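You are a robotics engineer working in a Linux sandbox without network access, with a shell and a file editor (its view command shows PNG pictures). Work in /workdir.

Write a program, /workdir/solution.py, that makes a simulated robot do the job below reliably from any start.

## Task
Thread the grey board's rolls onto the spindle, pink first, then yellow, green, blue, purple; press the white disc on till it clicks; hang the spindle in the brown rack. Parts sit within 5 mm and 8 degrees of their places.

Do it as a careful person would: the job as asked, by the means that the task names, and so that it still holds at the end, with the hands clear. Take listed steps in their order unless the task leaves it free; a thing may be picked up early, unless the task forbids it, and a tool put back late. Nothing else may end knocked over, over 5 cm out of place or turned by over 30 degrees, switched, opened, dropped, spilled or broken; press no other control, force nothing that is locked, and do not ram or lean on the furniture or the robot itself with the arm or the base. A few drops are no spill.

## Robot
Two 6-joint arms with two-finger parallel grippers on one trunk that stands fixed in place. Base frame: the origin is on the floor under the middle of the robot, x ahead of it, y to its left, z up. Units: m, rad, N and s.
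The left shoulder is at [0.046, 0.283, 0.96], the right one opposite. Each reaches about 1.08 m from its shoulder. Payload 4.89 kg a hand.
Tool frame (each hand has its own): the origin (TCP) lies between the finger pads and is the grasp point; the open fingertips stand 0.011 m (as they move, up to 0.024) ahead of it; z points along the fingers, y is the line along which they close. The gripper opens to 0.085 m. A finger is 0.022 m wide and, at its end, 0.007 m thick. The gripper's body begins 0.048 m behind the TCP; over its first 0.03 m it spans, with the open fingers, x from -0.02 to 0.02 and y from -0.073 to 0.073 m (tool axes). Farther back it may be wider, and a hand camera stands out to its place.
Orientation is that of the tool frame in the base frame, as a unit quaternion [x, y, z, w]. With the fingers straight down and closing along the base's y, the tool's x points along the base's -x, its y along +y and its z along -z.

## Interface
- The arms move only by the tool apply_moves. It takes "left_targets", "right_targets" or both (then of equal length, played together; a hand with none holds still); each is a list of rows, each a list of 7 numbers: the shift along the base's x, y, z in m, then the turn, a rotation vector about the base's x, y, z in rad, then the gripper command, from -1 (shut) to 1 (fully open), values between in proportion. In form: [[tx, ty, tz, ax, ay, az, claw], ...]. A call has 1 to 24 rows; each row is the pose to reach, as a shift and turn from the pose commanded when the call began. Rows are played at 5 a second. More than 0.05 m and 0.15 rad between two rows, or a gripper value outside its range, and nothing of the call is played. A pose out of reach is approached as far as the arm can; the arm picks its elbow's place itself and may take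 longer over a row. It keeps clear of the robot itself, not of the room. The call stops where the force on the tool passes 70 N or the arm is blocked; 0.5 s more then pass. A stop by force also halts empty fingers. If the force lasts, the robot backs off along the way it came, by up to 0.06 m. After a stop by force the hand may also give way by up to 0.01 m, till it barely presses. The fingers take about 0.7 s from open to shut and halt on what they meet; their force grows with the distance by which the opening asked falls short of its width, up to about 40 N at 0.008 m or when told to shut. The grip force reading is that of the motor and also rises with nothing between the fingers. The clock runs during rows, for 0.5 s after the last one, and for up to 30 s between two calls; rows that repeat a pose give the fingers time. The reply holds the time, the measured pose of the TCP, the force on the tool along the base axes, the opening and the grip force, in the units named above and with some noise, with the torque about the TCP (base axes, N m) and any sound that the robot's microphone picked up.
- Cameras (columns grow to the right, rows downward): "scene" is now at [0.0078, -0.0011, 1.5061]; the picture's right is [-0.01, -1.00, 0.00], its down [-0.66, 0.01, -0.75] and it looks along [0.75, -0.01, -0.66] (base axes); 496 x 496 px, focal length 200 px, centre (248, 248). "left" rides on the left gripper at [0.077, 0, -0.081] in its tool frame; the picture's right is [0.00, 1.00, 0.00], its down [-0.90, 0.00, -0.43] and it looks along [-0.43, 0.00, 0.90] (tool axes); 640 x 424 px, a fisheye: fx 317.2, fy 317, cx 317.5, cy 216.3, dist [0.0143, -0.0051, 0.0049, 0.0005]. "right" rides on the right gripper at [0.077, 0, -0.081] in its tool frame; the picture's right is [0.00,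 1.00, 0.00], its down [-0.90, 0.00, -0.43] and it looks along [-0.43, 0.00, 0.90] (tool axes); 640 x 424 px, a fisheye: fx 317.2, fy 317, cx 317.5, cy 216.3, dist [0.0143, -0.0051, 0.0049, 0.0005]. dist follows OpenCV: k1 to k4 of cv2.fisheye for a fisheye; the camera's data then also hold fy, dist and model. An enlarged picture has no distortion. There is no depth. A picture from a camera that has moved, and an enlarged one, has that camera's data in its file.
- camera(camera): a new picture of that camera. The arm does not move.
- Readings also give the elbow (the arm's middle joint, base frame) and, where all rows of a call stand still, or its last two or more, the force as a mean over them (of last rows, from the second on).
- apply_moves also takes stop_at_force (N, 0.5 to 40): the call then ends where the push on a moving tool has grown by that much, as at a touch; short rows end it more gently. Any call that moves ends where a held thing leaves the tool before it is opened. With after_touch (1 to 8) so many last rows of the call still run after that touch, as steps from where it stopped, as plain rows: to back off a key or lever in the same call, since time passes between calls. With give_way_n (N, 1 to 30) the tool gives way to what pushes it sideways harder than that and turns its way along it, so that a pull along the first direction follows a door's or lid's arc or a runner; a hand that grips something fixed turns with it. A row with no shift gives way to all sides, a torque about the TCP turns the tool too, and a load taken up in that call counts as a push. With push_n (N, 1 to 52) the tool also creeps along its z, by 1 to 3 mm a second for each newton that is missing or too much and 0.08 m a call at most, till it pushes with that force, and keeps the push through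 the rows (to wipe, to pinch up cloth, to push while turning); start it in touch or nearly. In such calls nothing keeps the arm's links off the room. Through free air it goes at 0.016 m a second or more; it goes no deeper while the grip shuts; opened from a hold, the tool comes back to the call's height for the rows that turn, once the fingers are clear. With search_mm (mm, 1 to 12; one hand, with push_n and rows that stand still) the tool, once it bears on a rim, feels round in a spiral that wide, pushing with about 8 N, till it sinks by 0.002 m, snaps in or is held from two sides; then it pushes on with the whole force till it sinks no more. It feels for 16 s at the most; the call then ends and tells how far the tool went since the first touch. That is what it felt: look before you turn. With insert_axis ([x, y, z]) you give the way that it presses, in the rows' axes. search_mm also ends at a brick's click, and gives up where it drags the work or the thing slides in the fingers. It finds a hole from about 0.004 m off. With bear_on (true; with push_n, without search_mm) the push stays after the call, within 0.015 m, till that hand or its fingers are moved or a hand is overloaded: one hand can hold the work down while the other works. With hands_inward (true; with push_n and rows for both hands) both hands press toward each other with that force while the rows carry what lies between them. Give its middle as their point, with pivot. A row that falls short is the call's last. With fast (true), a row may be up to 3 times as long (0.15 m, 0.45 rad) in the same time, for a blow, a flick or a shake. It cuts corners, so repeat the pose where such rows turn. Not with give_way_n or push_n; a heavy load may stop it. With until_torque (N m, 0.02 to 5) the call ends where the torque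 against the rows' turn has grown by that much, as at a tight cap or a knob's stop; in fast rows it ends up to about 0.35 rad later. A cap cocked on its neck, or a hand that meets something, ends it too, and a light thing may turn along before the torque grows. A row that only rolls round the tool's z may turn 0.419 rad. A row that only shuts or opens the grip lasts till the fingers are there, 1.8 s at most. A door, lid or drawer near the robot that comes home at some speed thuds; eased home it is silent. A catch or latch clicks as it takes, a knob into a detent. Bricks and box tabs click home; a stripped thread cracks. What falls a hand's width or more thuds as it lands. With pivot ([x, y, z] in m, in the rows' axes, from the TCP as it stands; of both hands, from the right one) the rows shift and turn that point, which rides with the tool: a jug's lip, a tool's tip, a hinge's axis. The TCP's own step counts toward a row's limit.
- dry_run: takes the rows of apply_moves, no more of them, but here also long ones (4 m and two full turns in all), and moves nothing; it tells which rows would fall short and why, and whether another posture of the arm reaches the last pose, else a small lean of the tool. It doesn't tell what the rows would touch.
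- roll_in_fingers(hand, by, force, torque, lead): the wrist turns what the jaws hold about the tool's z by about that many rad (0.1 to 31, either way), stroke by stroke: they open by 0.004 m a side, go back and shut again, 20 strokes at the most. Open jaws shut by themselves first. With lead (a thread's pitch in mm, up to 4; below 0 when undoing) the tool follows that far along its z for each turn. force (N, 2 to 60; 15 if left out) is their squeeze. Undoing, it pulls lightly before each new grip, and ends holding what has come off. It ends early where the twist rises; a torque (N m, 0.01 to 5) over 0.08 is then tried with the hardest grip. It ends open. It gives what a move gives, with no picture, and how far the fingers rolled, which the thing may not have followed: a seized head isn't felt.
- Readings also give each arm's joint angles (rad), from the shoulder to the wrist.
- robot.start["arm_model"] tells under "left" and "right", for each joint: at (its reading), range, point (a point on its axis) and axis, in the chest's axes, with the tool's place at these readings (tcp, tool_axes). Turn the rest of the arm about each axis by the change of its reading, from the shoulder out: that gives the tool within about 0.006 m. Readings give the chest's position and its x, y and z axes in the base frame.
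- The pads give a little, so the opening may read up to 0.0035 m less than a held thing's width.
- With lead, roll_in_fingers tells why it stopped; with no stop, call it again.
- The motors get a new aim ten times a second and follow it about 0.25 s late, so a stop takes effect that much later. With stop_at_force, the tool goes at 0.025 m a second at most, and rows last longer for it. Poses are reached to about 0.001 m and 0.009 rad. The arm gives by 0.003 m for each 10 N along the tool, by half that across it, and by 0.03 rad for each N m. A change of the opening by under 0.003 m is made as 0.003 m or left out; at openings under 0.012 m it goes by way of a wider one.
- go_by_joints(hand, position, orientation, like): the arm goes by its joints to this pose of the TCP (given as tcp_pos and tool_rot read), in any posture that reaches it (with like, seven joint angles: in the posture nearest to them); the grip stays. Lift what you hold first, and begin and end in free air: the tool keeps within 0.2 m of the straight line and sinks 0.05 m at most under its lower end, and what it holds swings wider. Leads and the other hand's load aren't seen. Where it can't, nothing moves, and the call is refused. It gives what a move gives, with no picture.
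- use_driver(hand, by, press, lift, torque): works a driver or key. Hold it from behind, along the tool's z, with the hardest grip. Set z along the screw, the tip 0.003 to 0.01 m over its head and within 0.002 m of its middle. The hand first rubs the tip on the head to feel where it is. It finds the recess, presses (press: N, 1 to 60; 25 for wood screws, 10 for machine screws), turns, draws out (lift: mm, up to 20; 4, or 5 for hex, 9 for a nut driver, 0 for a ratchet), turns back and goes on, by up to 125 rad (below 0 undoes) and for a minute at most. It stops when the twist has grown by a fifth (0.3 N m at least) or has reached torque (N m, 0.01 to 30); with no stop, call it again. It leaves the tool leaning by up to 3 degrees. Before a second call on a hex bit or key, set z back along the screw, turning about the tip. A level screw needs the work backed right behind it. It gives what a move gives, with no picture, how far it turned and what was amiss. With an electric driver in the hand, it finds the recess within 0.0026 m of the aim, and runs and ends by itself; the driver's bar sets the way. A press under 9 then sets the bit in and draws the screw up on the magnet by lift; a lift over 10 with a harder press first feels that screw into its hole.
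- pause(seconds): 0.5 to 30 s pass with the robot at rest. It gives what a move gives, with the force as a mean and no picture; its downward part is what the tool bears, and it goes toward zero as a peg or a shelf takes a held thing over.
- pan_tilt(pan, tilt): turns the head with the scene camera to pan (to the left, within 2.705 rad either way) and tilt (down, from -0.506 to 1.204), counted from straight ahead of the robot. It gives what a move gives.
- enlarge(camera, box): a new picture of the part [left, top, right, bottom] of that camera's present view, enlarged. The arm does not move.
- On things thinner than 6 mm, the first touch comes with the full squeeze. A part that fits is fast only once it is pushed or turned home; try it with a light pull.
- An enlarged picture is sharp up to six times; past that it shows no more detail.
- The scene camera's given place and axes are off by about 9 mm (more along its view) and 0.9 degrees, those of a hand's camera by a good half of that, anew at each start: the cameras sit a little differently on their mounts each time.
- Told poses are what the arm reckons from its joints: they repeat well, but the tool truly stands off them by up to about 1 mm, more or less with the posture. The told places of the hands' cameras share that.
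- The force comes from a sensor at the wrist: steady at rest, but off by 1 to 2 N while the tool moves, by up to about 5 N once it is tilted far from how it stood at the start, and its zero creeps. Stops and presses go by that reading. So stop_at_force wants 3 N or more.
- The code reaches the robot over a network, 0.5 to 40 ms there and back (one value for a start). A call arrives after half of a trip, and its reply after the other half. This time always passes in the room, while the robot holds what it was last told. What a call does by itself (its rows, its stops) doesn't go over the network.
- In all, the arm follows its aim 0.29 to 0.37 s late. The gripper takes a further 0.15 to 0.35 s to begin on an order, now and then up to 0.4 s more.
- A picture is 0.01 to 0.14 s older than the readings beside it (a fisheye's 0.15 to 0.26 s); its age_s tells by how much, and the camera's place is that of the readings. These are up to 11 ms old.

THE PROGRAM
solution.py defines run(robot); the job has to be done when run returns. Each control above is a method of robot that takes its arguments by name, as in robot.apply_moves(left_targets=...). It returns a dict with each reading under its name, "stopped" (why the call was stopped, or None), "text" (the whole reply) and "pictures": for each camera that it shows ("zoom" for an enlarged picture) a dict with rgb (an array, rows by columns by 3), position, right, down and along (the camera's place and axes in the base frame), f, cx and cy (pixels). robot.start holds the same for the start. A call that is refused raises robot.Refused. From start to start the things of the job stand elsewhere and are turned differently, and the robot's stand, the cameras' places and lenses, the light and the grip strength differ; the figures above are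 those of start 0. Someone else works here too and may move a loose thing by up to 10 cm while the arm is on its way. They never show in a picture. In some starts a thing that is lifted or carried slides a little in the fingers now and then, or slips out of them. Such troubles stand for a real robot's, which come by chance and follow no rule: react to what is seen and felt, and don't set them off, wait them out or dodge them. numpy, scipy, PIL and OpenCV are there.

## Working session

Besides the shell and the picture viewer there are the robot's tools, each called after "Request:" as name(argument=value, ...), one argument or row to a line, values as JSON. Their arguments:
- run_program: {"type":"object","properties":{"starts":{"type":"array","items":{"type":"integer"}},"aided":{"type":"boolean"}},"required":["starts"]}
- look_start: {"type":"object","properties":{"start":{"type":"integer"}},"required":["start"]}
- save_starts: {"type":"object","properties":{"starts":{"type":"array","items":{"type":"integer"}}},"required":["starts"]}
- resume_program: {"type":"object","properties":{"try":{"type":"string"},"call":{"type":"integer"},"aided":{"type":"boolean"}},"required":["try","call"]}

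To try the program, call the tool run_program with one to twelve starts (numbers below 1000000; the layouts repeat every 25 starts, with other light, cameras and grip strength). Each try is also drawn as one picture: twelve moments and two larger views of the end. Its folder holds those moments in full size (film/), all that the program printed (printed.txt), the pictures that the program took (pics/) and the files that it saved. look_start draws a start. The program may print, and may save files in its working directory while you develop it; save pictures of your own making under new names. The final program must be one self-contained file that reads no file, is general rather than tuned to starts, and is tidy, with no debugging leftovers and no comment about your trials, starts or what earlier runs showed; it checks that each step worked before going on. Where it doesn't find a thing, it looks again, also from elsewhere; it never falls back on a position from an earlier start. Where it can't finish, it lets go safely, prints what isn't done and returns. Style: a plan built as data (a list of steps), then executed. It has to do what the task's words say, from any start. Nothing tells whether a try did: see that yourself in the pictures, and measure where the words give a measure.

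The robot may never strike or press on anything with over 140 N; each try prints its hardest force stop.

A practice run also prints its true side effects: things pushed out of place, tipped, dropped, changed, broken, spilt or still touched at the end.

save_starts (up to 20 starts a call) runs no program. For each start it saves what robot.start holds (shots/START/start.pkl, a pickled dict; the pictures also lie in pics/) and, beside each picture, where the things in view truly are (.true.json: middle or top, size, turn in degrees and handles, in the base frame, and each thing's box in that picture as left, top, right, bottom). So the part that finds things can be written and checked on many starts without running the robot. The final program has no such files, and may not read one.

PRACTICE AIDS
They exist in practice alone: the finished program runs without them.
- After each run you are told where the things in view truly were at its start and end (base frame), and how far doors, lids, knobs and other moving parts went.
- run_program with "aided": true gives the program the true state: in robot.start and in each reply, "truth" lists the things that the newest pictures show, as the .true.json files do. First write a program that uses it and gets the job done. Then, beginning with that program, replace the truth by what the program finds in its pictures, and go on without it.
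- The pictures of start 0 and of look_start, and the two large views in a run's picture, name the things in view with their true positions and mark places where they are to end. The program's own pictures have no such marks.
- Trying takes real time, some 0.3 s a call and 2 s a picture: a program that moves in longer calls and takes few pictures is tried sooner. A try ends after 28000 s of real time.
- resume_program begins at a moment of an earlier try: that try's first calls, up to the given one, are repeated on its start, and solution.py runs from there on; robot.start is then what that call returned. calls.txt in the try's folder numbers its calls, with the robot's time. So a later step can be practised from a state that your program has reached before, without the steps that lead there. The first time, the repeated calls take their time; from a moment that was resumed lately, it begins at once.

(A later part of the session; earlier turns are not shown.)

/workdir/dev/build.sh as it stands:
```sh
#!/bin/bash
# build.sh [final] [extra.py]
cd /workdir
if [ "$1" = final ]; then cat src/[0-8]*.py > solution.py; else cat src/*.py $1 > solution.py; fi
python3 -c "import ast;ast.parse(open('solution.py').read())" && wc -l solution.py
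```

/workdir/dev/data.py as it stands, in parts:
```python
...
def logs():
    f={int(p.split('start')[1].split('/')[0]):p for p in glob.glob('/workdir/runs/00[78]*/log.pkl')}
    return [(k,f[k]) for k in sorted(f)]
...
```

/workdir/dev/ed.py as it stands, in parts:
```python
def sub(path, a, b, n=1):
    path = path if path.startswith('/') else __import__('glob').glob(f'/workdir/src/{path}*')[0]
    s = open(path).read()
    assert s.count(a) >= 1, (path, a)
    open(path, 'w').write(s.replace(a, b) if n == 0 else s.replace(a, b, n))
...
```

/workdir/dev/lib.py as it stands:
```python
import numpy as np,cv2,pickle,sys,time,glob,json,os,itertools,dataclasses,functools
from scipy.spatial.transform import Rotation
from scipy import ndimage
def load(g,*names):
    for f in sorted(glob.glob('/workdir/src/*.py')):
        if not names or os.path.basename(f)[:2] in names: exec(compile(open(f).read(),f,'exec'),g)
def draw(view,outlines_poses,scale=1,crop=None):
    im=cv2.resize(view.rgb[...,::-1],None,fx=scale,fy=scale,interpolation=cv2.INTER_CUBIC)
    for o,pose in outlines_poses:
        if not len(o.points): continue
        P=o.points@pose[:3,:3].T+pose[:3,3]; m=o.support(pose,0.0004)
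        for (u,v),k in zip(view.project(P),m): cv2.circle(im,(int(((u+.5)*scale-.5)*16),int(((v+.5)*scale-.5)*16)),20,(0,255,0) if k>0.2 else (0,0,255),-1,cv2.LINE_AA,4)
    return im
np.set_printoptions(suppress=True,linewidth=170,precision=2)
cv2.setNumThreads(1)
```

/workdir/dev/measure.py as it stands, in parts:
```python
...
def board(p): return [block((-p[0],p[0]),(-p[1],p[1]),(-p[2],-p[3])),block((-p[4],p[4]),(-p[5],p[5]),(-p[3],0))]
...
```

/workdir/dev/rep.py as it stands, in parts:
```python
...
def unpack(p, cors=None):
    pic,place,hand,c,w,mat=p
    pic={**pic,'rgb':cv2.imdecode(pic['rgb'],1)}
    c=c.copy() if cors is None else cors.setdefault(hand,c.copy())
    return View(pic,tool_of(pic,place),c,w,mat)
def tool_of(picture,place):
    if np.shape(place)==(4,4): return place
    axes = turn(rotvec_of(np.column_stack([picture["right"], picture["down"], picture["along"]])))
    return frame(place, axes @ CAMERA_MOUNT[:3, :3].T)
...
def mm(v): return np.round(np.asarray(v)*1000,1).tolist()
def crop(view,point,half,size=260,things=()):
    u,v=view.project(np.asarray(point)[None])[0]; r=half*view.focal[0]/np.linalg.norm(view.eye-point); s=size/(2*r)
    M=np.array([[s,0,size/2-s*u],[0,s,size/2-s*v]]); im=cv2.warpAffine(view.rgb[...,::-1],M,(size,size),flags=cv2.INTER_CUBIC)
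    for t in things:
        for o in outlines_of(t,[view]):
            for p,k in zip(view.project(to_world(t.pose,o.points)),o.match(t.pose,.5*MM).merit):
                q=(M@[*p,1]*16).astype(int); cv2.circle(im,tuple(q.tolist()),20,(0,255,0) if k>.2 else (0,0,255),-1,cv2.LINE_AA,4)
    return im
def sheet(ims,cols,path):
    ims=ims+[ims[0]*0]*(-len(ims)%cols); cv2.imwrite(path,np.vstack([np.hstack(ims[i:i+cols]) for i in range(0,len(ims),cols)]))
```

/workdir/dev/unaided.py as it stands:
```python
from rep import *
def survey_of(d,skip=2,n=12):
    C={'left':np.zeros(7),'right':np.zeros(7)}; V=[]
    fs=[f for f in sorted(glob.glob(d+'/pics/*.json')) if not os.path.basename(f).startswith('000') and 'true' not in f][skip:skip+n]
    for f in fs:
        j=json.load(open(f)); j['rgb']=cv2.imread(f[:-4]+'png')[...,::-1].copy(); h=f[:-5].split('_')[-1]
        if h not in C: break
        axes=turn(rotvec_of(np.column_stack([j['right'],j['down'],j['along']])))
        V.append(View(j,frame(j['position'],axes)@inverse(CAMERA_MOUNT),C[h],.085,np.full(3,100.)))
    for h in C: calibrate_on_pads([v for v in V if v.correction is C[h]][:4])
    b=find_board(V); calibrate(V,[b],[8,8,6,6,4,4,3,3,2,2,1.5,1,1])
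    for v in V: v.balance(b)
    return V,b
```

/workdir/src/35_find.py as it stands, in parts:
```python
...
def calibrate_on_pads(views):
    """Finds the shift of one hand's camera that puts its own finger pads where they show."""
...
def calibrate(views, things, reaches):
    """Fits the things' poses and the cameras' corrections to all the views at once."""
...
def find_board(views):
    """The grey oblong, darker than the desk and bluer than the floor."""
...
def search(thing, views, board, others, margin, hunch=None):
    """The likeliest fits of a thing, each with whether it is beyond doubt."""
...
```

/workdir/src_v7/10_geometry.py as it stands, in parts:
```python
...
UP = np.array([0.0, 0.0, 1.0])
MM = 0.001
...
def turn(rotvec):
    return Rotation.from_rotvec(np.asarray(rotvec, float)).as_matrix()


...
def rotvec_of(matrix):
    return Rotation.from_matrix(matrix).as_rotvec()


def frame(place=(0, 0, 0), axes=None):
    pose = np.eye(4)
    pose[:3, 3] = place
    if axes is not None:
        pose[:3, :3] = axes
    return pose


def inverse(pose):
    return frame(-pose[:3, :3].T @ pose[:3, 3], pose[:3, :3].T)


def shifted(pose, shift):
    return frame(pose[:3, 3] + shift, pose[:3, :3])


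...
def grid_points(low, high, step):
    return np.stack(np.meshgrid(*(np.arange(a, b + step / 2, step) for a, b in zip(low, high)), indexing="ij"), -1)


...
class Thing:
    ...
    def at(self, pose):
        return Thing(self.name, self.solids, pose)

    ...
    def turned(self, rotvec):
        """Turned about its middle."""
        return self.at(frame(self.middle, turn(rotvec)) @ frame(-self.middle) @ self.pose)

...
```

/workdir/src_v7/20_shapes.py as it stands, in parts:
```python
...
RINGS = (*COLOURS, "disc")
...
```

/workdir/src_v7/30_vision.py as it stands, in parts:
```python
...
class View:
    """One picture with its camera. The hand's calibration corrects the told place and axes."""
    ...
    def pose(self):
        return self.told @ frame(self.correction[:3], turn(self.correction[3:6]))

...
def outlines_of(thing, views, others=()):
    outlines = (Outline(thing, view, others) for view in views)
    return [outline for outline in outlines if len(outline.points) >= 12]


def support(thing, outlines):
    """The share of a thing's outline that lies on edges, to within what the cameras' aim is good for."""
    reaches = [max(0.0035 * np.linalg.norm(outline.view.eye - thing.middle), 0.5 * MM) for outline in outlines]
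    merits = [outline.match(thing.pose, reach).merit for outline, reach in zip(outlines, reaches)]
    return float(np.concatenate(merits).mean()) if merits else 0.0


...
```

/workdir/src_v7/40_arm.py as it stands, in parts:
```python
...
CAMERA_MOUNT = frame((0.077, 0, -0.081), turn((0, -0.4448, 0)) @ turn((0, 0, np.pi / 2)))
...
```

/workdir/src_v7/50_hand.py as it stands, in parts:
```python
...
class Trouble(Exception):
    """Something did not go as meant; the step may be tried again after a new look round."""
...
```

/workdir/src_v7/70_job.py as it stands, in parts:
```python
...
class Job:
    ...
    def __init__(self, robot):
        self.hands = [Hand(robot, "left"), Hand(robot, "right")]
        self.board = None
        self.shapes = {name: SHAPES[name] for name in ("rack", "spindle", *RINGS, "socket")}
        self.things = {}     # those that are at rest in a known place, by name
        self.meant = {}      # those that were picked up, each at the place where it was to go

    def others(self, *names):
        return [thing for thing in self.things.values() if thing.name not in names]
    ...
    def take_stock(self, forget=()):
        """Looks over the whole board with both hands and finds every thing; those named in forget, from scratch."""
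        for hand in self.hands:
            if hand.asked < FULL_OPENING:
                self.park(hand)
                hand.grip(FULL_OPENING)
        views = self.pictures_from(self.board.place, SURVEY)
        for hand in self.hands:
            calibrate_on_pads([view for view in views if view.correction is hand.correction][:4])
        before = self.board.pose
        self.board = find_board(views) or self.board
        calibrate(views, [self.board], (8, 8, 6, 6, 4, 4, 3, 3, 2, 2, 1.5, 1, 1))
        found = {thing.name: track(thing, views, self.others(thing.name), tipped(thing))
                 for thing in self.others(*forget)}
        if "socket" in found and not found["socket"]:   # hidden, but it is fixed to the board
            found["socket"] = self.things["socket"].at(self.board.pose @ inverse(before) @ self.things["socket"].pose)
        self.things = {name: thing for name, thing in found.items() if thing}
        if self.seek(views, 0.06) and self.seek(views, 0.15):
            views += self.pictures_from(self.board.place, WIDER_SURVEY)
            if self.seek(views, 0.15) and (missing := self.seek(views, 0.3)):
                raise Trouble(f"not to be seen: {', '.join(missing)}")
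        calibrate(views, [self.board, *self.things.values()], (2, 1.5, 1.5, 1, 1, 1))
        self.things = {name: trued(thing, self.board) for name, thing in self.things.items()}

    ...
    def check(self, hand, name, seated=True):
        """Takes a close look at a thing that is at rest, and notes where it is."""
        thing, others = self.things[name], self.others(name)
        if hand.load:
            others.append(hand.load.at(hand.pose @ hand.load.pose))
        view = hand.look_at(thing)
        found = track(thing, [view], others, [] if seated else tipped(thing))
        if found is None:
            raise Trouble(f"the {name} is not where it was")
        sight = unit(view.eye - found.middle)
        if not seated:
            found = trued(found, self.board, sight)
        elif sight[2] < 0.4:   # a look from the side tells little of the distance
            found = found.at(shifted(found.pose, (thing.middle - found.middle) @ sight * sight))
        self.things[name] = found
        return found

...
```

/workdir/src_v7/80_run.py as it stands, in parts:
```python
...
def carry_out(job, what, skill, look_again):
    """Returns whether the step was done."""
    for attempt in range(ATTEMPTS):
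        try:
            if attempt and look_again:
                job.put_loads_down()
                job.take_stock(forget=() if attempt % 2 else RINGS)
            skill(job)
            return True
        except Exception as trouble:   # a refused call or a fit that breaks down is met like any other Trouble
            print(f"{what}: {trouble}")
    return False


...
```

View /tmp/m.png

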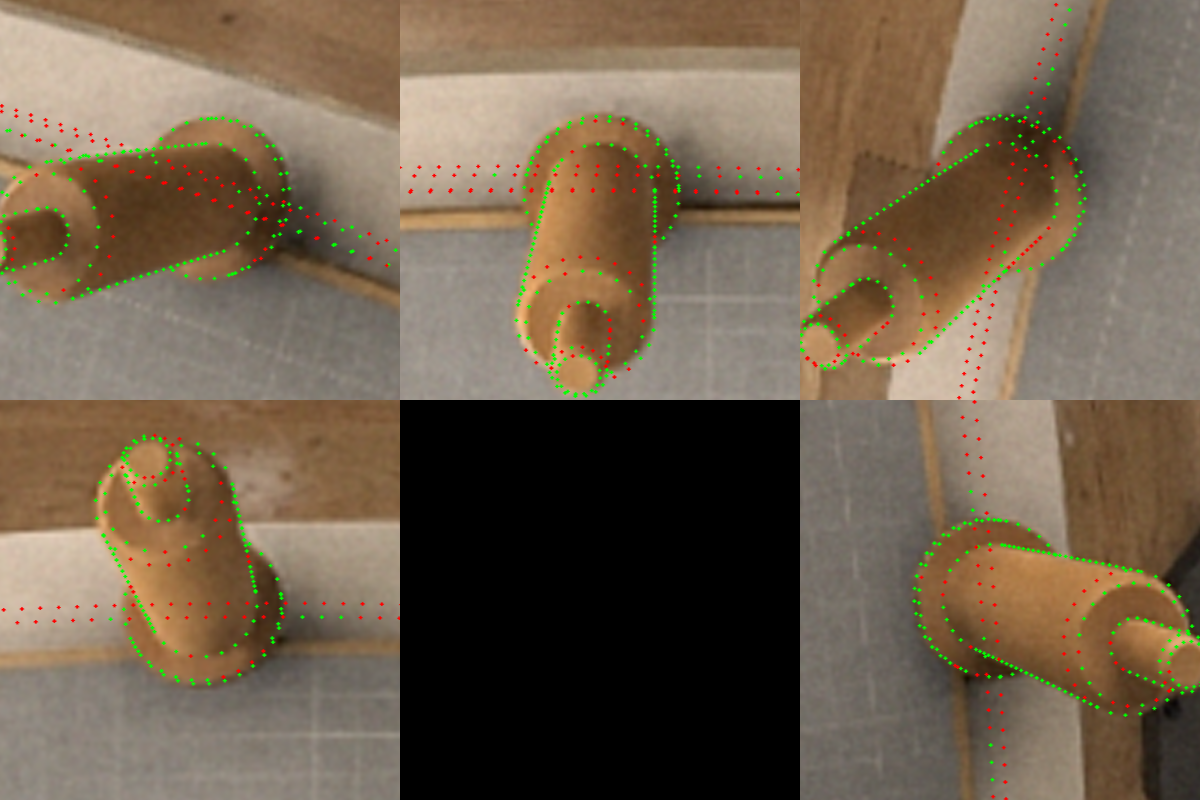

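```bash
cd /workdir/dev; export OMP_NUM_THREADS=1 OPENBLAS_NUM_THREADS=1; cat > t_x.py <<'E'
from unaided import *
V,b=survey_of('/workdir/runs/037_start2138')
print([mm(v.correction) for v in V[::6]], support(b,outlines_of(b,V)))
b0=find_board(V); print(mm(b0.place),np.degrees(np.arctan2(b0.pose[1,0],b0.pose[0,0])))
sheet([crop(V[i],b.place+(0,y,0),.2,640,[b]) for i,y in ((0,-.1),(1,-.15),(6,.1),(7,.15))],2,'/tmp/m.png')
E
python3 t_x.py; grep -i -h "board" ../runs/035_start113/printed.txt ../runs/014_start13/printed.txt | head -5 | cut -c1-300; ls ../runs/037_start2138
```

```text
[[0.0, -9.4, 5.2, -9.4, 2.6, 4.5, -1.0], [0.1, -2.9, 5.4, 0.5, -2.3, -15.1, 1.6]] 0.24349781095338732
[742.0, -24.0, 758.7] -3.0000000000000004
stand the spindle in the board's socket: (put in) spindle
calls.txt
film
film.png
pics
printed.txt
solution.py
```

View /tmp/m.png

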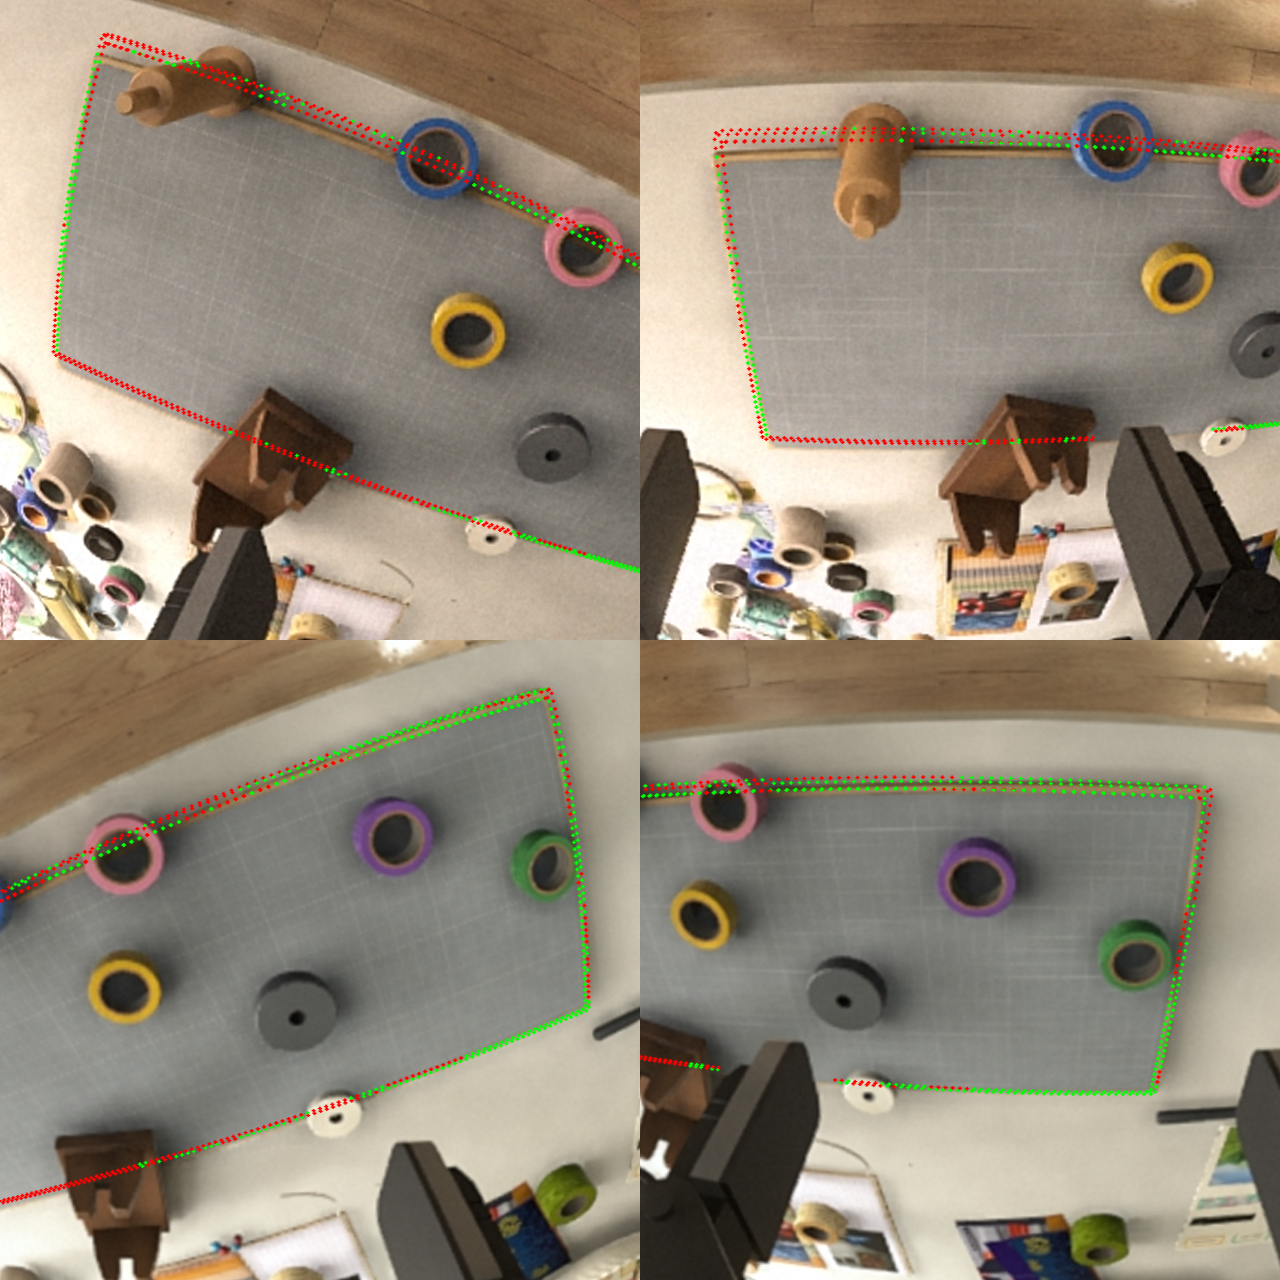

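```bash
cd /workdir/dev; export OMP_NUM_THREADS=1 OPENBLAS_NUM_THREADS=1; cat data.py ed.py; cat > t_board.py <<'E'
from rep import *
from data import logs
from multiprocessing import Pool
def views_of(f):
    C={'left':np.zeros(7),'right':np.zeros(7)}
    if f.endswith('log.pkl'):
        Lg,T=pickle.load(open(f,'rb'))
        V=[View(l['pic'],tool_of(l['pic'],l['pos']),C[l['hand']],l['w'],np.full(3,100.)) for l in Lg if l['tag']=='survey']
    elif f.endswith('dbg.pkl'):
        D=pickle.load(open(f,'rb')); V=[unpack(p,C) for p in [s for s in D['surveys'] if len(s)>=9][0]]
    else:
        V=[]
        for g in [g for g in sorted(glob.glob(f[:-9]+'pics/*.json')) if not os.path.basename(g).startswith('000') and 'true' not in g][2:14]:
            j=json.load(open(g)); j['rgb']=cv2.imread(g[:-4]+'png')[...,::-1].copy(); h=g[:-5].split('_')[-1]
            if h not in C: break
            axes=turn(rotvec_of(np.column_stack([j['right'],j['down'],j['along']])))
            V.append(View(j,frame(j['position'],axes)@inverse(CAMERA_MOUNT),C[h],.085,np.full(3,100.)))
    for h in C: calibrate_on_pads([v for v in V if v.correction is C[h]][:4])
    return V,C
def yaw(b): return np.degrees(np.arctan2(b.pose[1,0],b.pose[0,0]))
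def sources():
    return [f for _,f in logs()]+sorted(glob.glob('/workdir/runs/03[0-5]*/dbg.pkl'))+sorted(glob.glob('/workdir/runs/03[67]*/calls.txt'))
def one(f):
    V,C=views_of(f); b=find_board(V); b0=b.at(b.pose.copy())
    calibrate(V,[b],[8,8,6,6,4,4,3,3,2,2,1.5,1,1]); s=support(b,outlines_of(b,V)); b1=b.at(b.pose.copy())
    calibrate(V,[b],[8]*8+[6,6,4,4,3,3,2,2,1.5,1,1]); s2=support(b,outlines_of(b,V))
    return f.split('/')[-2],s,s2,yaw(b0)-yaw(b),yaw(b1)-yaw(b),*mm(b0.place-b.place)
if __name__=='__main__':
    with Pool(2) as p: R=p.map(one,sources(),1)
    A=np.array([r[1:] for r in R]); print(len(A)); print(np.percentile(A,[0,5,50,95,100],axis=0))
    for r in R:
        if r[1]<np.median(A[:,0])*.8 or abs(r[4])>.1: print(r[0],np.array(r[1:]))
E
time python3 t_board.py
```

```text
from lib import *
def logs():
    f={int(p.split('start')[1].split('/')[0]):p for p in glob.glob('/workdir/runs/00[78]*/log.pkl')}
    return [(k,f[k]) for k in sorted(f)]
def short(k): return k.split()[0] if 'washi roll' in k else {'end disc':'disc','wooden spindle':'spindle','walnut tape rack':'rack'}.get(k)
def sub(path, a, b, n=1):
    path = path if path.startswith('/') else __import__('glob').glob(f'/workdir/src/{path}*')[0]
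    s = open(path).read()
    assert s.count(a) >= 1, (path, a)
    open(path, 'w').write(s.replace(a, b) if n == 0 else s.replace(a, b, n))
def between(path, a, b, new):
    path = path if path.startswith('/') else __import__('glob').glob(f'/workdir/src/{path}*')[0]
    s = open(path).read(); i = s.index(a); j = s.index(b, i) if b else len(s)
    open(path, 'w').write(s[:i] + new + s[j:])
60
[[  0.24   0.29  -3.33  -1.31 -10.8   -4.2   -0.3 ]
 [  0.34   0.35  -2.08  -0.01  -2.6   -3.6   -0.2 ]
 [  0.39   0.4   -0.07  -0.    -0.15   0.55   0.3 ]
 [  0.43   0.43   1.58   0.02   4.04  11.41   0.91]
 [  0.45   0.45   2.43   0.05   5.2   14.     1.6 ]]
037_start2138 [  0.24   0.38  -3.33  -1.31 -10.8    2.3    0.6 ]
real	2m23.542s
user	4m23.649s
sys	0m17.717s
```

```bash
cd /workdir/dev; export OMP_NUM_THREADS=1 OPENBLAS_NUM_THREADS=1; cat > t_board2.py <<'E'
from t_board import *
OLD=[8,8,6,6,4,4,3,3,2,2,1.5,1,1]
def aligned(board, views):
    outlines, fits = outlines_of(board, views), []
    for o in outlines: o.points,o.tangents=o.points[::3],o.tangents[::3]
    shifts = grid_points((-0.024,-0.024,0),(0.024,0.024,0), 4*MM).reshape(-1,3)
    for yaw in np.radians(np.arange(-6, 6.1, 1)):
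        pose = board.turned(yaw*UP).pose
        votes = sum(outline.votes(pose, shifts, 4*MM) for outline in outlines)
        fits.append((votes.max(), shifted(pose, shifts[votes.argmax()])))
    return board.at(max(fits,key=lambda f:f[0])[1])
def one(f):
    V,C=views_of(f); C0={h:c.copy() for h,c in C.items()}; b=find_board(V)
    calibrate(V,[b],[8]*8+OLD); out=[]; rng=np.random.default_rng(len(f)+sum(map(ord,f)))
    def reset():
        for h in C: C[h][:]=C0[h]
    err=lambda x:[abs(yaw(x)-yaw(b)),np.linalg.norm(x.place-b.place)*1000]
    p=b.at(shifted(b.pose,rng.choice([-1,1],3)*[.016,.02,0])).turned(UP*np.radians(rng.choice([-5,5])))
    reset(); t=time.time(); x=p.at(p.pose.copy()); calibrate(V,[x],[24,24,24,16,16,16,12,12]+OLD); out+=err(x)+[time.time()-t]
    reset(); t=time.time(); x=aligned(p,V); out+=err(x)+[time.time()-t]; calibrate(V,[x],OLD); out+=err(x)
    return f.split('/')[-2],*out
if __name__=='__main__':
    with Pool(2) as p: R=p.map(one,sources(),1)
    A=np.array([r[1:] for r in R]); print(len(A)); print(np.percentile(A,[0,5,50,95,100],axis=0))
    for r in R:
        if r[1]>.15 or r[2]>1 or r[7]>.15 or r[8]>1: print(r[0],np.array(r[1:]))
E
time python3 t_board2.py
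```

```text
60
[[ 0.    0.02  0.51  0.    0.    0.37  0.    0.02]
 [ 0.    0.06  0.52  0.    0.    0.38  0.    0.02]
 [ 0.17  3.2   0.83  0.    4.    0.6   0.    0.09]
 [ 4.51 19.76  0.92  1.    8.05  0.67  0.16  3.47]
 [ 5.52 25.43  0.93  1.   12.65  0.71  0.42  5.27]]
007_start0 [ 4.29 25.43  0.62  1.    4.    0.46  0.    0.16]
007_start1 [ 2.77 10.26  0.6   1.    4.    0.43  0.    1.16]
007_start3 [0.04 2.3  0.61 1.   4.   0.51 0.01 0.24]
007_start6 [0.   2.75 0.6  0.   4.   0.42 0.   0.04]
007_start7 [4.47 8.8  0.64 0.   4.   0.43 0.01 0.03]
007_start8 [0.27 3.01 0.63 0.   0.   0.44 0.   0.04]
007_start9 [0.01 5.41 0.63 0.   8.94 0.44 0.01 5.27]
007_start11 [0.68 3.65 0.57 0.   0.   0.41 0.   0.02]
007_start12 [0.01 1.64 0.6  0.   5.66 0.4  0.   0.1 ]
008_start13 [2.39 7.61 0.55 0.   5.66 0.39 0.1  1.33]
008_start14 [0.42 2.31 0.6  1.   4.   0.41 0.03 0.03]
008_start15 [0.04 6.09 0.6  0.   4.   0.45 0.   0.05]
008_start16 [ 3.63 14.82  0.52  0.   12.65  0.37  0.11  4.53]
008_start18 [0.01 0.05 0.56 1.   4.   0.39 0.02 2.51]
008_start19 [0.04 1.78 0.51 0.   4.   0.4  0.01 2.07]
008_start20 [0.   0.15 0.54 1.   0.   0.38 0.02 1.86]
008_start22 [ 2.98 11.21  0.55  0.    8.94  0.39  0.04  4.99]
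008_start23 [0.02 1.89 0.51 0.   0.   0.39 0.   0.03]
031_start31 [0.07 1.61 0.83 0.   4.   0.67 0.04 0.94]
031_start35 [ 3.56 12.11  0.93  0.    4.    0.62  0.    0.1 ]
031_start47 [ 4.37 16.81  0.87  0.    4.    0.66  0.    0.03]
031_start50 [0.   2.29 0.91 0.   0.   0.65 0.   0.04]
032_start35 [ 3.57 11.95  0.84  0.    4.    0.6   0.    0.02]
032_start44 [0.27 3.05 0.77 0.   0.   0.57 0.   0.02]
032_start47 [0.01 1.97 0.86 0.   4.   0.59 0.   0.03]
033_start47 [ 3.92 15.37  0.85  0.    4.    0.64  0.    0.02]
033_start72 [ 4.21 15.81  0.85  0.    4.    0.61  0.    0.04]
034_start102 [2.02 3.55 0.86 0.   0.   0.64 0.02 2.17]
034_start103 [0.42 3.48 0.81 0.   8.   0.64 0.42 1.61]
034_start105 [ 4.73 22.33  0.83  0.    0.    0.62  0.    0.18]
034_start114 [0.03 1.12 0.83 0.   4.   0.6  0.04 2.4 ]
034_start116 [0.04 4.6  0.85 0.   5.66 0.64 0.   0.03]
034_start119 [0.01 1.13 0.91 0.   5.66 0.66 0.   0.02]
034_start125 [0.27 4.6  0.92 1.   5.66 0.7  0.   2.36]
035_start109 [0.01 3.34 0.86 0.   4.   0.67 0.09 3.41]
035_start110 [0.15 1.27 0.93 0.   0.   0.71 0.   0.03]
035_start112 [0.05 2.05 0.9  0.   5.66 0.65 0.01 0.36]
035_start113 [0.2  2.23 0.91 0.   8.   0.66 0.28 1.79]
035_start139 [0.02 1.14 0.89 0.   0.   0.65 0.02 0.69]
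036_start1228 [ 5.52 20.98  0.87  0.    0.    0.63  0.    0.05]
036_start1254 [ 2.52 11.9   0.81  1.    4.    0.59  0.15  2.38]
036_start1281 [ 4.19 15.45  0.83  1.    0.    0.58  0.    0.03]
036_start1308 [ 4.44 17.82  0.83  0.    4.    0.65  0.    0.03]
036_start1336 [ 5.19 19.7   0.86  1.    0.    0.6   0.    0.05]
037_start2000 [0.07 4.97 0.85 0.   4.   0.65 0.34 2.37]
037_start2027 [1.19 5.99 0.83 1.   4.   0.61 0.   0.11]
037_start2064 [1.44 7.98 0.88 1.   4.   0.63 0.   0.05]
037_start2091 [ 4.5  16.39  0.8   0.    5.66  0.58  0.    0.03]
037_start2120 [2.12 8.74 0.87 0.   4.   0.64 0.01 3.15]
037_start2138 [0.37 2.69 0.86 1.   4.   0.66 0.   0.03]
real	2m50.222s
user	5m18.828s
sys	0m16.734s
```

```bash
cd /workdir/dev; export OMP_NUM_THREADS=1 OPENBLAS_NUM_THREADS=1; cat > t_board2.py <<'E'
from t_board import *
OLD=[8,8,6,6,4,4,3,3,2,2,1.5,1,1]
def aligned(board, views, step, blur):
    outlines, fits = outlines_of(board, views), []
    for o in outlines: o.points,o.tangents=o.points[::2],o.tangents[::2]
    shifts = grid_points((-6*step,-6*step,0),(6*step,6*step,0), step).reshape(-1,3)
    for yaw in np.arange(-6, 7)*step/.25:
        pose = board.turned(yaw*UP).pose
        votes = sum(outline.votes(pose, shifts, blur) for outline in outlines)
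        fits.append((votes.max(), shifted(pose, shifts[votes.argmax()])))
    return board.at(max(fits,key=lambda f:f[0])[1])
def one(f):
    V,C=views_of(f); C0={h:c.copy() for h,c in C.items()}; b=find_board(V); b0=b.at(b.pose.copy())
    rng=np.random.default_rng(len(f)+sum(map(ord,f))); res=[]
    def reset():
        for h in C: C[h][:]=C0[h]
    def note(x): res.append((support(x,outlines_of(x,V)),x.at(x.pose.copy())))
    calibrate(V,[b],OLD); note(b)
    calibrate(V,[b],[8]*8+OLD); note(b)
    p=b.at(shifted(b.pose,rng.choice([-1,1],3)*[.014,.018,0])).turned(UP*np.radians(rng.choice([-4.5,4.5])))
    reset(); x=aligned(p,V,4*MM,2*MM); y=x.at(x.pose.copy()); calibrate(V,[y],OLD); note(y)
    y=aligned(y,V,1.5*MM,MM); calibrate(V,[y],OLD[4:]); note(y)
    reset(); y=aligned(x,V,1.5*MM,1.5*MM); calibrate(V,[y],OLD[2:]); note(y)
    y=aligned(y,V,1.5*MM,MM); calibrate(V,[y],OLD[4:]); note(y)
    s,r=max(res,key=lambda q:q[0])
    return f.split('/')[-2],[(h-s,np.linalg.norm(x.place-r.place)*1000+abs(yaw(x)-yaw(r))*5) for h,x in res]
if __name__=='__main__':
    with Pool(2) as p: R=p.map(one,sources(),1)
    A=np.array([r[1] for r in R]); print((A[...,1]>1).sum(0),A[...,1].max(0),A[...,0].min(0))
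    for r,a in zip(R,A):
        if a[:,1].max()>1: print(r[0],a[:,1].round(1),a[:,0])
E
time python3 t_board2.py
```

```text
[18  4  9  3  2  1] [11.77  2.12  2.97  2.97  2.49  2.55] [-0.14 -0.03 -0.02 -0.02 -0.02 -0.02]
007_start0 [2.4 0.1 0.  0.  0.  0. ] [-0.01 -0.   -0.    0.   -0.   -0.  ]
007_start4 [0.1 0.  1.3 0.  1.1 0. ] [-0.    0.   -0.01 -0.   -0.01 -0.  ]
007_start5 [2.3 0.6 0.  0.  0.  0. ] [-0.01 -0.   -0.   -0.   -0.    0.  ]
007_start7 [3.  0.1 3.  3.  0.  0. ] [-0.01 -0.   -0.01 -0.01 -0.    0.  ]
007_start9 [0.1 0.9 1.  0.  0.  0. ] [-0. -0. -0. -0.  0. -0.]
007_start12 [0.  1.2 0.4 0.1 0.1 0.1] [ 0.   -0.03 -0.   -0.   -0.   -0.  ]
008_start18 [2.6 0.  0.  0.  0.  0. ] [-0.02  0.   -0.   -0.   -0.   -0.  ]
008_start19 [0.1 0.  2.1 0.  0.  0. ] [-0.   -0.   -0.01 -0.   -0.    0.  ]
008_start20 [2.2 0.1 0.1 0.  0.  0. ] [-0.01 -0.   -0.    0.   -0.   -0.  ]
008_start21 [1.4 1.7 1.6 0.6 0.1 0. ] [-0.01 -0.01 -0.01 -0.   -0.    0.  ]
008_start22 [2.  0.  1.8 0.  0.  0. ] [-0.01 -0.   -0.01 -0.    0.   -0.  ]
031_start31 [2.3 0.  0.1 0.  0.  0. ] [-0.02 -0.   -0.   -0.    0.   -0.  ]
031_start35 [1.9 1.8 0.  0.  0.  0. ] [-0.02 -0.02 -0.   -0.   -0.    0.  ]
032_start35 [2.1 2.1 0.  0.  0.  0. ] [-0.02 -0.02 -0.   -0.   -0.    0.  ]
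034_start102 [2.4 0.1 0.  0.  0.  0. ] [-0.02 -0.   -0.   -0.   -0.    0.  ]
034_start105 [1.  0.1 0.1 0.  0.1 0. ] [-0. -0. -0. -0. -0.  0.]
034_start114 [0.1 0.  2.6 2.5 2.5 2.5] [-0.    0.   -0.02 -0.02 -0.02 -0.02]
034_start119 [2.  0.1 0.  0.  0.2 0. ] [-0.01 -0.   -0.   -0.   -0.    0.  ]
034_start125 [2.6 0.  0.  0.  0.  0. ] [-0.01 -0.    0.   -0.   -0.   -0.  ]
036_start1201 [0.1 0.  2.  1.7 0.  0. ] [-0.   -0.   -0.01 -0.01 -0.    0.  ]
036_start1254 [2.5 0.1 0.  0.  0.  0. ] [-0.03 -0.   -0.   -0.   -0.    0.  ]
037_start2000 [2.7 0.1 0.  0.  0.  0. ] [-0.01 -0.   -0.   -0.   -0.    0.  ]
037_start2120 [3.3 0.1 2.7 0.  0.1 0. ] [-0.02 -0.   -0.02 -0.   -0.    0.  ]
037_start2138 [11.8  0.   0.   0.   0.   0. ] [-0.14 -0.   -0.    0.   -0.   -0.  ]
real	5m4.323s
user	9m37.812s
sys	0m18.060s
```

```bash
cd /workdir/dev; cat ../src/90_debug.py; grep -h -i "track\|close" ../runs/03[2-5]*/printed.txt | head -20 | cut -c1-200
```

```text
# ================================================================ DEV ONLY
import pickle, time, traceback
_LOG = []; _N = [0]; _TRUTH = {}; _JOB = []; _KEEP = []; _FIRST = {}; _REST = set()
def _say(*a): _LOG.append(' '.join(str(x) for x in a))
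def _mm(v): return np.round(np.asarray(v) * 1000, 1).tolist()
def _short(k): return k.split()[0] if 'washi roll' in k else {'end disc':'disc','wooden spindle':'spindle','walnut tape rack':'rack'}.get(k)
class _Spy:
    def __init__(s, robot): s.r = robot; s.start = robot.start; s.Refused = robot.Refused; s.n = 0
    def __getattr__(s, name):
        def call(**k):
            r = getattr(s.r, name)(**k); s.n += 1
            for t in r.get('truth') or []:
                n = _short(t['name']); j = _JOB[0]
                if n in _TRUTH and n in j.things and n in _REST:
                    d = np.array(t['centre']) - _TRUTH[n][1]['centre']
                    if np.abs(d).max() > .0015 or abs(t['tilt'] - _TRUTH[n][1]['tilt']) > 2 or n == 'rack' and abs(t['yaw'] - _TRUTH[n][1]['yaw']) > 1.5: _say(f"!! [{_TRUTH[n][0]}-{s.n}] SHIFT {n} {_mm(d)} yaw {t['yaw'] - _TRUTH[n][1]['yaw']} tilt {t['tilt']}")
                (_REST.add if n in j.things else _REST.discard)(n)
                if _short(t['name']): _TRUTH[_short(t['name'])] = (s.n, t); _FIRST.setdefault(_short(t['name']), t)
            odd = {q: r[q] for q in r if 'sound' in q or 'heard' in q or 'mic' in q}
            if r.get('stopped') or odd or 'click' in r['text'] or 'thud' in r['text']: _say(f'  [{s.n}] {name} stopped={str(r.get("stopped")).replace("the force on the tool changed by as much as was asked", "TOUCH")[:44 if "as much as was asked" in str(r.get("stopped")) else 300]}', odd)
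            return r
        return call
_fit = fit_edges; _LAST = []
def fit_edges(thing, views, others, slack, spread, *a):
    r = _fit(thing, views, others, slack, spread, *a); _LAST.append(r); return r
def _overlay(view, things, others, name):
    im = view.rgb[..., ::-1].copy()
    for t in things:
        for o in outlines_of(t, [view], others):
            for (u, v), k in zip(view.project(to_world(t.pose, o.points)), o.match(t.pose, .5 * MM).merit):
                cv2.circle(im, (int(u * 16), int(v * 16)), 22, (0, 255, 0) if k > .2 else (0, 0, 255), -1, cv2.LINE_AA, 4)
    cv2.imwrite(name, im)
def _truth(t, n=None):
    if t.name not in _TRUTH: return ''
    k, tr = _TRUTH[t.name]
    return f"true@{k} {_mm(t.middle - tr['centre'])} tilt {np.degrees(angle_between(t.axis, UP)):.1f}/{tr['tilt']}"
_track = track
def track(thing, views, others, *a, **k):
    _LAST.clear(); r = _track(thing, views, others, *a, **k); t, held = ([f for f in _LAST if f[0] is r] or [max(_LAST, key=lambda f: f[1])])[0]; _N[0] += 1
    _say(f'  [{_JOB[1].n}] track#{_N[0]} {thing.name} sup {held:.2f} n{len(_LAST)} moved {_mm(t.middle - thing.middle)} turned {np.degrees(angle_between(t.axis, thing.axis)):.1f}', _truth(t), '' if r else 'LOST')
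    if len(views) == 1:
        _overlay(views[0], [t], others, f'dbg_{_N[0]:02d}_{thing.name}.jpg')
        _KEEP.append((_N[0], _pack(views[0]), [(x.name, len(x.solids), x.pose) for x in (thing, t, *others)], [x.pose for x in (a[0] if a else [])], {}, _TRUTH.get(thing.name)))
    return r
_search = search
def search(thing, views, *a, **k):
    _LAST.clear(); r = _search(thing, views, *a, **k)
    _say(f'  search {thing.name}', sorted([round(h, 2) for _, h in _LAST])[::-1][:4], 'NONE' if not r else f'at {_mm(r[0][0].middle)} ' + _truth(r[0][0]))
    return r
_vinit = View.__init__
def _vi(self, picture, place, correction, opening, *a, **k):
    _vinit(self, picture, place, correction, opening, *a, **k); self._args = (picture, place, correction, opening)
View.__init__ = _vi
def _pack(v):
    p, place, c, w = v._args
    return ({**p, 'rgb': cv2.imencode('.png', p['rgb'])[1]}, place, 'left' if c is _JOB[0].hands[0].correction else 'right', c.copy(), w, v.mat_colour)
def _wrap(cls, name, after=None, before=None):
    f = getattr(cls, name)
    def g(self, *a, **k):
        if before: before(self, *a, **k)
        r = f(self, *a, **k)
        if after: after(self, r, *a, **k)
        return r
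    setattr(cls, name, g)
_wrap(Hand, 'feel', lambda h, r, goal, force, **k: _say(f'  [{_JOB[1].n}] feel short {r * 1000:.1f} off {_mm((h.pose - goal)[:3, 3])} F {h.force.round(1).tolist()}'))
_wrap(Hand, 'grip', lambda h, r, w: _say(f'  [{_JOB[1].n}] grip {h.name} {w * 1000:.1f} -> {h.opening * 1000:.1f} {h.reading[h.name + "_finger_force"]}N'))
_wrap(Hand, 'press', lambda h, r, *a: _say(f'  [{_JOB[1].n}] pressed'))
_SURVEYS = []
_wrap(Job, 'pictures_from', lambda j, r, *a, **k: _SURVEYS.append([_pack(v) for v in r]))
_choose = choose_grasp
def choose_grasp(space, hands, thing, grips, seat):
    r = _choose(space, hands, thing, grips, seat)
    if thing is _JOB[0].things.get(thing.name): _say('  grasp', thing.name, r and f'{r[0].name} lean {np.degrees(np.arctan2(-r[1].pose[2, 0], -r[1].pose[2, 2])):.0f} cost {r[1].cost:.2f}')
    return r
_tinit = Trouble.__init__
def _ti(self, *a): _tinit(self, *a); _say(f'!! [{_JOB[1].n}] TROUBLE', *a)
Trouble.__init__ = _ti
_jinit = Job.__init__
def _ji(self, robot): _JOB[:] = [self, robot]; _jinit(self, robot)
Job.__init__ = _ji
def _step(what, step):
    def g(job): _say(f'== [{_JOB[1].n}] {what}'); return step(job)
    return g
PLAN = [(p[0], _step(p[0], p[1]), *p[2:]) for p in PLAN]
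_run = run
def run(robot):
    t0 = time.process_time()
    try:
        _run(_Spy(robot))
        if '_extra' in globals(): _extra(*_JOB)
    except Exception as e:
        _say(traceback.format_exc()[-900:] if not isinstance(e, Trouble) else ''); print('EXC', repr(e)[:150])
    _say('cpu', round(time.process_time() - t0), 'calls', _JOB[1].n, [_mm(h.correction) for h in _JOB[0].hands])
    open('log.txt', 'w').write('\n'.join(_LOG) + '\n')
    pickle.dump(dict(surveys=_SURVEYS, tracks=_KEEP, truth=_TRUTH, first=_FIRST, things=[(x.name, len(x.solids), x.pose) for x in _JOB[0].things.values()], board=_JOB[0].board.pose), open('dbg.pkl', 'wb'))
thread the green roll: the fingers did not close on the green
thread the blue roll: the fingers did not close on the blue
thread the purple roll: the fingers did not close on the purple
```

```bash
cd /workdir/dev; cat > e.py <<'E'
import glob,re,numpy as np,collections
S=collections.defaultdict(list)
for f in glob.glob('/workdir/runs/03[0-5]*/log.txt'):
    L=open(f).read().split('\n')
    for i,l in enumerate(L):
        m=re.search(r'track#\d+ (\w+) sup ([\d.]+)',l)
        if m and 'LOST' not in l:
            k=m[1] if m[1] in('spindle','rack','socket') else 'ring'
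            S[k,'closeup' if 'search '+m[1] in L[i-1] else 'check'].append(float(m[2]))
for k,v in sorted(S.items()): print(k,len(v),np.sort(v)[:12],np.median(v))
E
python3 e.py
```

```text
('rack', 'check') 87 [0.42 0.44 0.45 0.45 0.45 0.46 0.46 0.46 0.47 0.47 0.47 0.47] 0.51
('ring', 'check') 679 [0.41 0.41 0.41 0.42 0.43 0.43 0.44 0.44 0.44 0.44 0.44 0.44] 0.68
('ring', 'closeup') 2 [0.52 0.65] 0.585
('socket', 'check') 90 [0.35 0.37 0.37 0.39 0.39 0.4  0.4  0.41 0.41 0.42 0.42 0.42] 0.45
('socket', 'closeup') 6 [0.36 0.38 0.4  0.42 0.48 0.49] 0.41000000000000003
('spindle', 'check') 443 [0.37 0.4  0.42 0.42 0.42 0.42 0.43 0.44 0.44 0.44 0.44 0.44] 0.54
('spindle', 'closeup') 1 [0.5] 0.5
```

```bash
cd /workdir/dev; export OMP_NUM_THREADS=1 OPENBLAS_NUM_THREADS=1; cat > e.py <<'E'
from ed import *
sub('35','''    return board


def ground_height''','''    return board and aligned(aligned(board, views, 4 * MM, 2 * MM), views, 1.5 * MM, 1.5 * MM)


def aligned(board, views, step, blur):
    """The board turned and shifted onto its edges, from up to six steps away."""
    outlines, fits = outlines_of(board, views), []
    shifts = grid_points((-6 * step, -6 * step, 0), (6 * step, 6 * step, 0), step).reshape(-1, 3)
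    for yaw in np.arange(-6, 7) * step / board.bounds[1, 1]:
        pose = board.turned(yaw * UP).pose
        votes = sum((outline.votes(pose, shifts, blur) for outline in outlines), np.zeros(len(shifts)))
        fits.append((votes.max(), shifted(pose, shifts[votes.argmax()])))
    return board.at(max(fits, key=lambda fit: fit[0])[1])


def ground_height''')
sub('70','(8, 8, 6, 6, 4, 4, 3, 3, 2, 2, 1.5, 1, 1)','(6, 6, 4, 4, 3, 3, 2, 2, 1.5, 1, 1)')
sub('70','''at the place where it was to go
''','''at the place where it was to go
        self.doubted = set(RINGS)   # those that may have been mistaken for something else
''')
sub('70','''        if found is None:
            raise Trouble(f"the {name} is not''','''        if found is None:
            self.doubted.add(name)
            raise Trouble(f"the {name} is not''')
sub('80','else RINGS)','else job.doubted)')
E
python3 e.py; sed -i 's/\[8,8,6,6,4,4,3,3,2,2,1.5,1,1\]/[6,6,4,4,3,3,2,2,1.5,1,1]/' t_find.py unaided.py t_board.py; time python3 t_board.py
```

```text
60
[[ 0.32  0.29 -0.65 -0.05 -3.4  -3.8  -0.4 ]
 [ 0.35  0.35 -0.61 -0.01 -2.5  -2.2  -0.3 ]
 [ 0.4   0.4  -0.06 -0.   -0.5   0.5   0.3 ]
 [ 0.43  0.43  0.31  0.01  2.11  2.53  0.91]
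 [ 0.45  0.45  0.52  0.03  2.6   5.8   1.4 ]]
real	4m11.189s
user	7m50.172s
sys	0m17.684s
```

```bash
cd /workdir/dev; export OMP_NUM_THREADS=1 OPENBLAS_NUM_THREADS=1; time python3 t_find.py old
```

```text
time 18.03969259063403
rack edge 0.44 0.48 rival 0.18 err [ 0.1 -0.1  0.5  0.3] [0.6 0.5 0.6 0.2]
spindle edge 0.43 0.48 rival 0.28 err [ 0.  -0.2  0.2  0.1] [0.4 0.4 0.5 0.2]
pink edge 0.47 0.5 rival 0.0 err [ 0.1 -0.2  0.3  1.5] [0.5 0.5 0.7 0.9]
yellow edge 0.48 0.53 rival 0.0 err [ 0.1 -0.2 -0.2  1.5] [0.5 0.7 0.6 0.8]
green edge 0.48 0.52 rival 0.0 err [-0.1 -0.   0.3  1. ] [0.4 0.6 0.7 0.8]
blue edge 0.46 0.57 rival 0.0 err [ 0.1 -0.1  0.2  0.7] [0.7 0.7 0.5 0.5]
purple edge 0.43 0.49 rival 0.0 err [ 0.1 -0.1  0.3  1.7] [0.3 0.5 0.7 0.9]
disc edge 0.43 0.52 rival 0.22 err [-0.  -0.5  0.4  0.3] [0.5 0.5 0.5 0.7]
socket edge 0.36 0.43 rival 0.31 err [-0.4 -0.4  0.4  0.9] [0.2 0.6 0.4 0.3]
real	3m40.948s
user	7m1.347s
sys	0m6.903s
```

```bash
cd /workdir/dev; export OMP_NUM_THREADS=1 OPENBLAS_NUM_THREADS=1; time python3 t_find.py '03[1-5]*'
```

```text
time 23.790342917044956
rack edge 0.44 0.48 rival 0.0 err [ 0.2 -0.   0.5  0.3] [0.6 0.5 0.6 0.2]
spindle edge 0.43 0.47 rival 0.33 err [ 0.  -0.1 -0.2 -0.1] [0.6 0.4 0.6 0.3]
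pink edge 0.46 0.51 rival 0.0 err [0.2 0.  0.1 2. ] [0.5 0.6 0.5 0.8]
yellow edge 0.47 0.53 rival 0.0 err [-0.   0.1 -0.5  1.9] [0.5 0.5 0.9 0.7]
green edge 0.46 0.52 rival 0.0 err [0.  0.2 0.2 1.4] [0.5 0.5 0.5 0.8]
blue edge 0.51 0.56 rival 0.0 err [ 0.   0.2 -0.1  0.7] [0.5 0.4 0.5 0.6]
purple edge 0.43 0.48 rival 0.0 err [0.1 0.1 0.2 2.3] [0.5 0.6 0.6 0.8]
disc edge 0.42 0.53 rival 0.29 err [ 0.  -0.2  0.1  0.3] [0.5 0.5 0.5 0.8]
socket edge 0.36 0.43 rival 0.25 err [-0.3 -0.5  0.   0.9] [0.2 0.6 0.4 0.4]
real	4m53.497s
user	9m23.556s
sys	0m3.373s
```

```bash
cd /workdir; cp -r src src_v8; dev/build.sh; tail -3 solution.py | cut -c1-100
```

```text
1806 solution.py
    _say('cpu', round(time.process_time() - t0), 'calls', _JOB[1].n, [_mm(h.correction) for h in _JO
    open('log.txt', 'w').write('\n'.join(_LOG) + '\n')
    pickle.dump(dict(surveys=_SURVEYS, tracks=_KEEP, truth=_TRUTH, first=_FIRST, things=[(x.name, le
```

Request:
run_program(
  starts=[2138,2213],
  aided=true,
)

```text
start 2138: the program ran to its end; ended at 506 s after 211 calls; force stops 0; side effects: none; picture: runs/038_start2138/film.png
truly, at the start (base frame, m): walnut tape rack middle [0.875, -0.129, 0.791], turned 161.0 degrees; wooden spindle middle [0.628, -0.224, 0.807], turned -155.0 degrees; pink washi roll middle [0.637, -0.003, 0.766], turned -169.0 degrees; yellow washi roll middle [0.712, -0.039, 0.766], turned 178.0 degrees; green washi roll middle [0.737, 0.233, 0.766], turned 57.0 degrees; blue washi roll middle [0.626, -0.097, 0.764], turned 3.0 degrees; purple washi roll middle [0.685, 0.139, 0.766], turned 147.0 degrees; end disc middle [0.868, 0.05, 0.763], turned -11.0 degrees; pen cap middle [0.899, 0.29, 0.756], turned -88.0 degrees; black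 journal pen middle [0.897, 0.344, 0.755], turned -88.0 degrees; grey craft board middle [0.752, -0.025, 0.761], turned -90.0 degrees; meadow sticker photo middle [0.966, 0.373, 0.751], turned -90.0 degrees
truly, at the end (base frame, m): walnut tape rack middle [0.875, -0.129, 0.791], turned 161.0 degrees; wooden spindle middle [0.877, -0.129, 0.804], turned -118.0 degrees; pink washi roll middle [0.909, -0.14, 0.799], turned -116.0 degrees; yellow washi roll middle [0.895, -0.135, 0.801], turned -101.0 degrees; green washi roll middle [0.878, -0.129, 0.803], turned -93.0 degrees; blue washi roll middle [0.864, -0.124, 0.805], turned -102.0 degrees; purple washi roll middle [0.85, -0.119, 0.807], turned 68.0 degrees; end disc middle [0.839, -0.115, 0.809], turned -111.0 degrees
truly, parts that move: bead page marker turns from -100 (shut) to 100 (open) degrees: 0.4 at the start, 0.4 to 0.4 on the way, 0.4 at the end; bead page marker turns from -100 (shut) to 100 (open) degrees: 0.4 at the start, 0.4 to 0.4 on the way, 0.4 at the end; bead page marker turns from -100 (shut) to 100 (open) degrees: 0.4 at the start, 0.4 to 0.4 on the way, 0.4 at the end; squared page turns from 0 (shut) to 180 (open) degrees: 180 at the start, 180 to 180 on the way, 180 at the end; journal front cover turns from 0 (shut) to 180 (open) degrees: 180 at the start, 180 to 180 on the way, 180 at the end
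done

start 2213: the program ran to its end; ended at 517 s after 215 calls; force stops 0; side effects: none; picture: runs/038_start2213/film.png
truly, at the start (base frame, m): walnut tape rack middle [0.875, -0.129, 0.791], turned 161.0 degrees; wooden spindle middle [0.628, -0.224, 0.807], turned -155.0 degrees; pink washi roll middle [0.637, -0.003, 0.766], turned -169.0 degrees; yellow washi roll middle [0.712, -0.039, 0.766], turned 178.0 degrees; green washi roll middle [0.737, 0.233, 0.766], turned 57.0 degrees; blue washi roll middle [0.626, -0.097, 0.764], turned 3.0 degrees; purple washi roll middle [0.685, 0.139, 0.766], turned 147.0 degrees; end disc middle [0.868, 0.05, 0.763], turned -11.0 degrees; grey craft board middle [0.752, -0.025, 0.761], turned -90.0 degrees
truly, at the end (base frame, m): walnut tape rack middle [0.875, -0.129, 0.791], turned 161.0 degrees; wooden spindle middle [0.876, -0.128, 0.804], turned -118.0 degrees; pink washi roll middle [0.908, -0.139, 0.799], turned -115.0 degrees; yellow washi roll middle [0.894, -0.134, 0.801], turned -101.0 degrees; green washi roll middle [0.878, -0.129, 0.803], turned -97.0 degrees; blue washi roll middle [0.864, -0.124, 0.805], turned 55.0 degrees; purple washi roll middle [0.849, -0.119, 0.807], turned 69.0 degrees; end disc middle [0.838, -0.115, 0.809], turned -110.0 degrees
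truly, parts that move: bead page marker turns from -100 (shut) to 100 (open) degrees: 0.4 at the start, 0.4 to 0.4 on the way, 0.4 at the end; bead page marker turns from -100 (shut) to 100 (open) degrees: 0.4 at the start, 0.4 to 0.4 on the way, 0.4 at the end; bead page marker turns from -100 (shut) to 100 (open) degrees: 0.4 at the start, 0.4 to 0.4 on the way, 0.4 at the end; squared page turns from 0 (shut) to 180 (open) degrees: 180 at the start, 180 to 180 on the way, 180 at the end; journal front cover turns from 0 (shut) to 180 (open) degrees: 180 at the start, 180 to 180 on the way, 180 at the end
done
```

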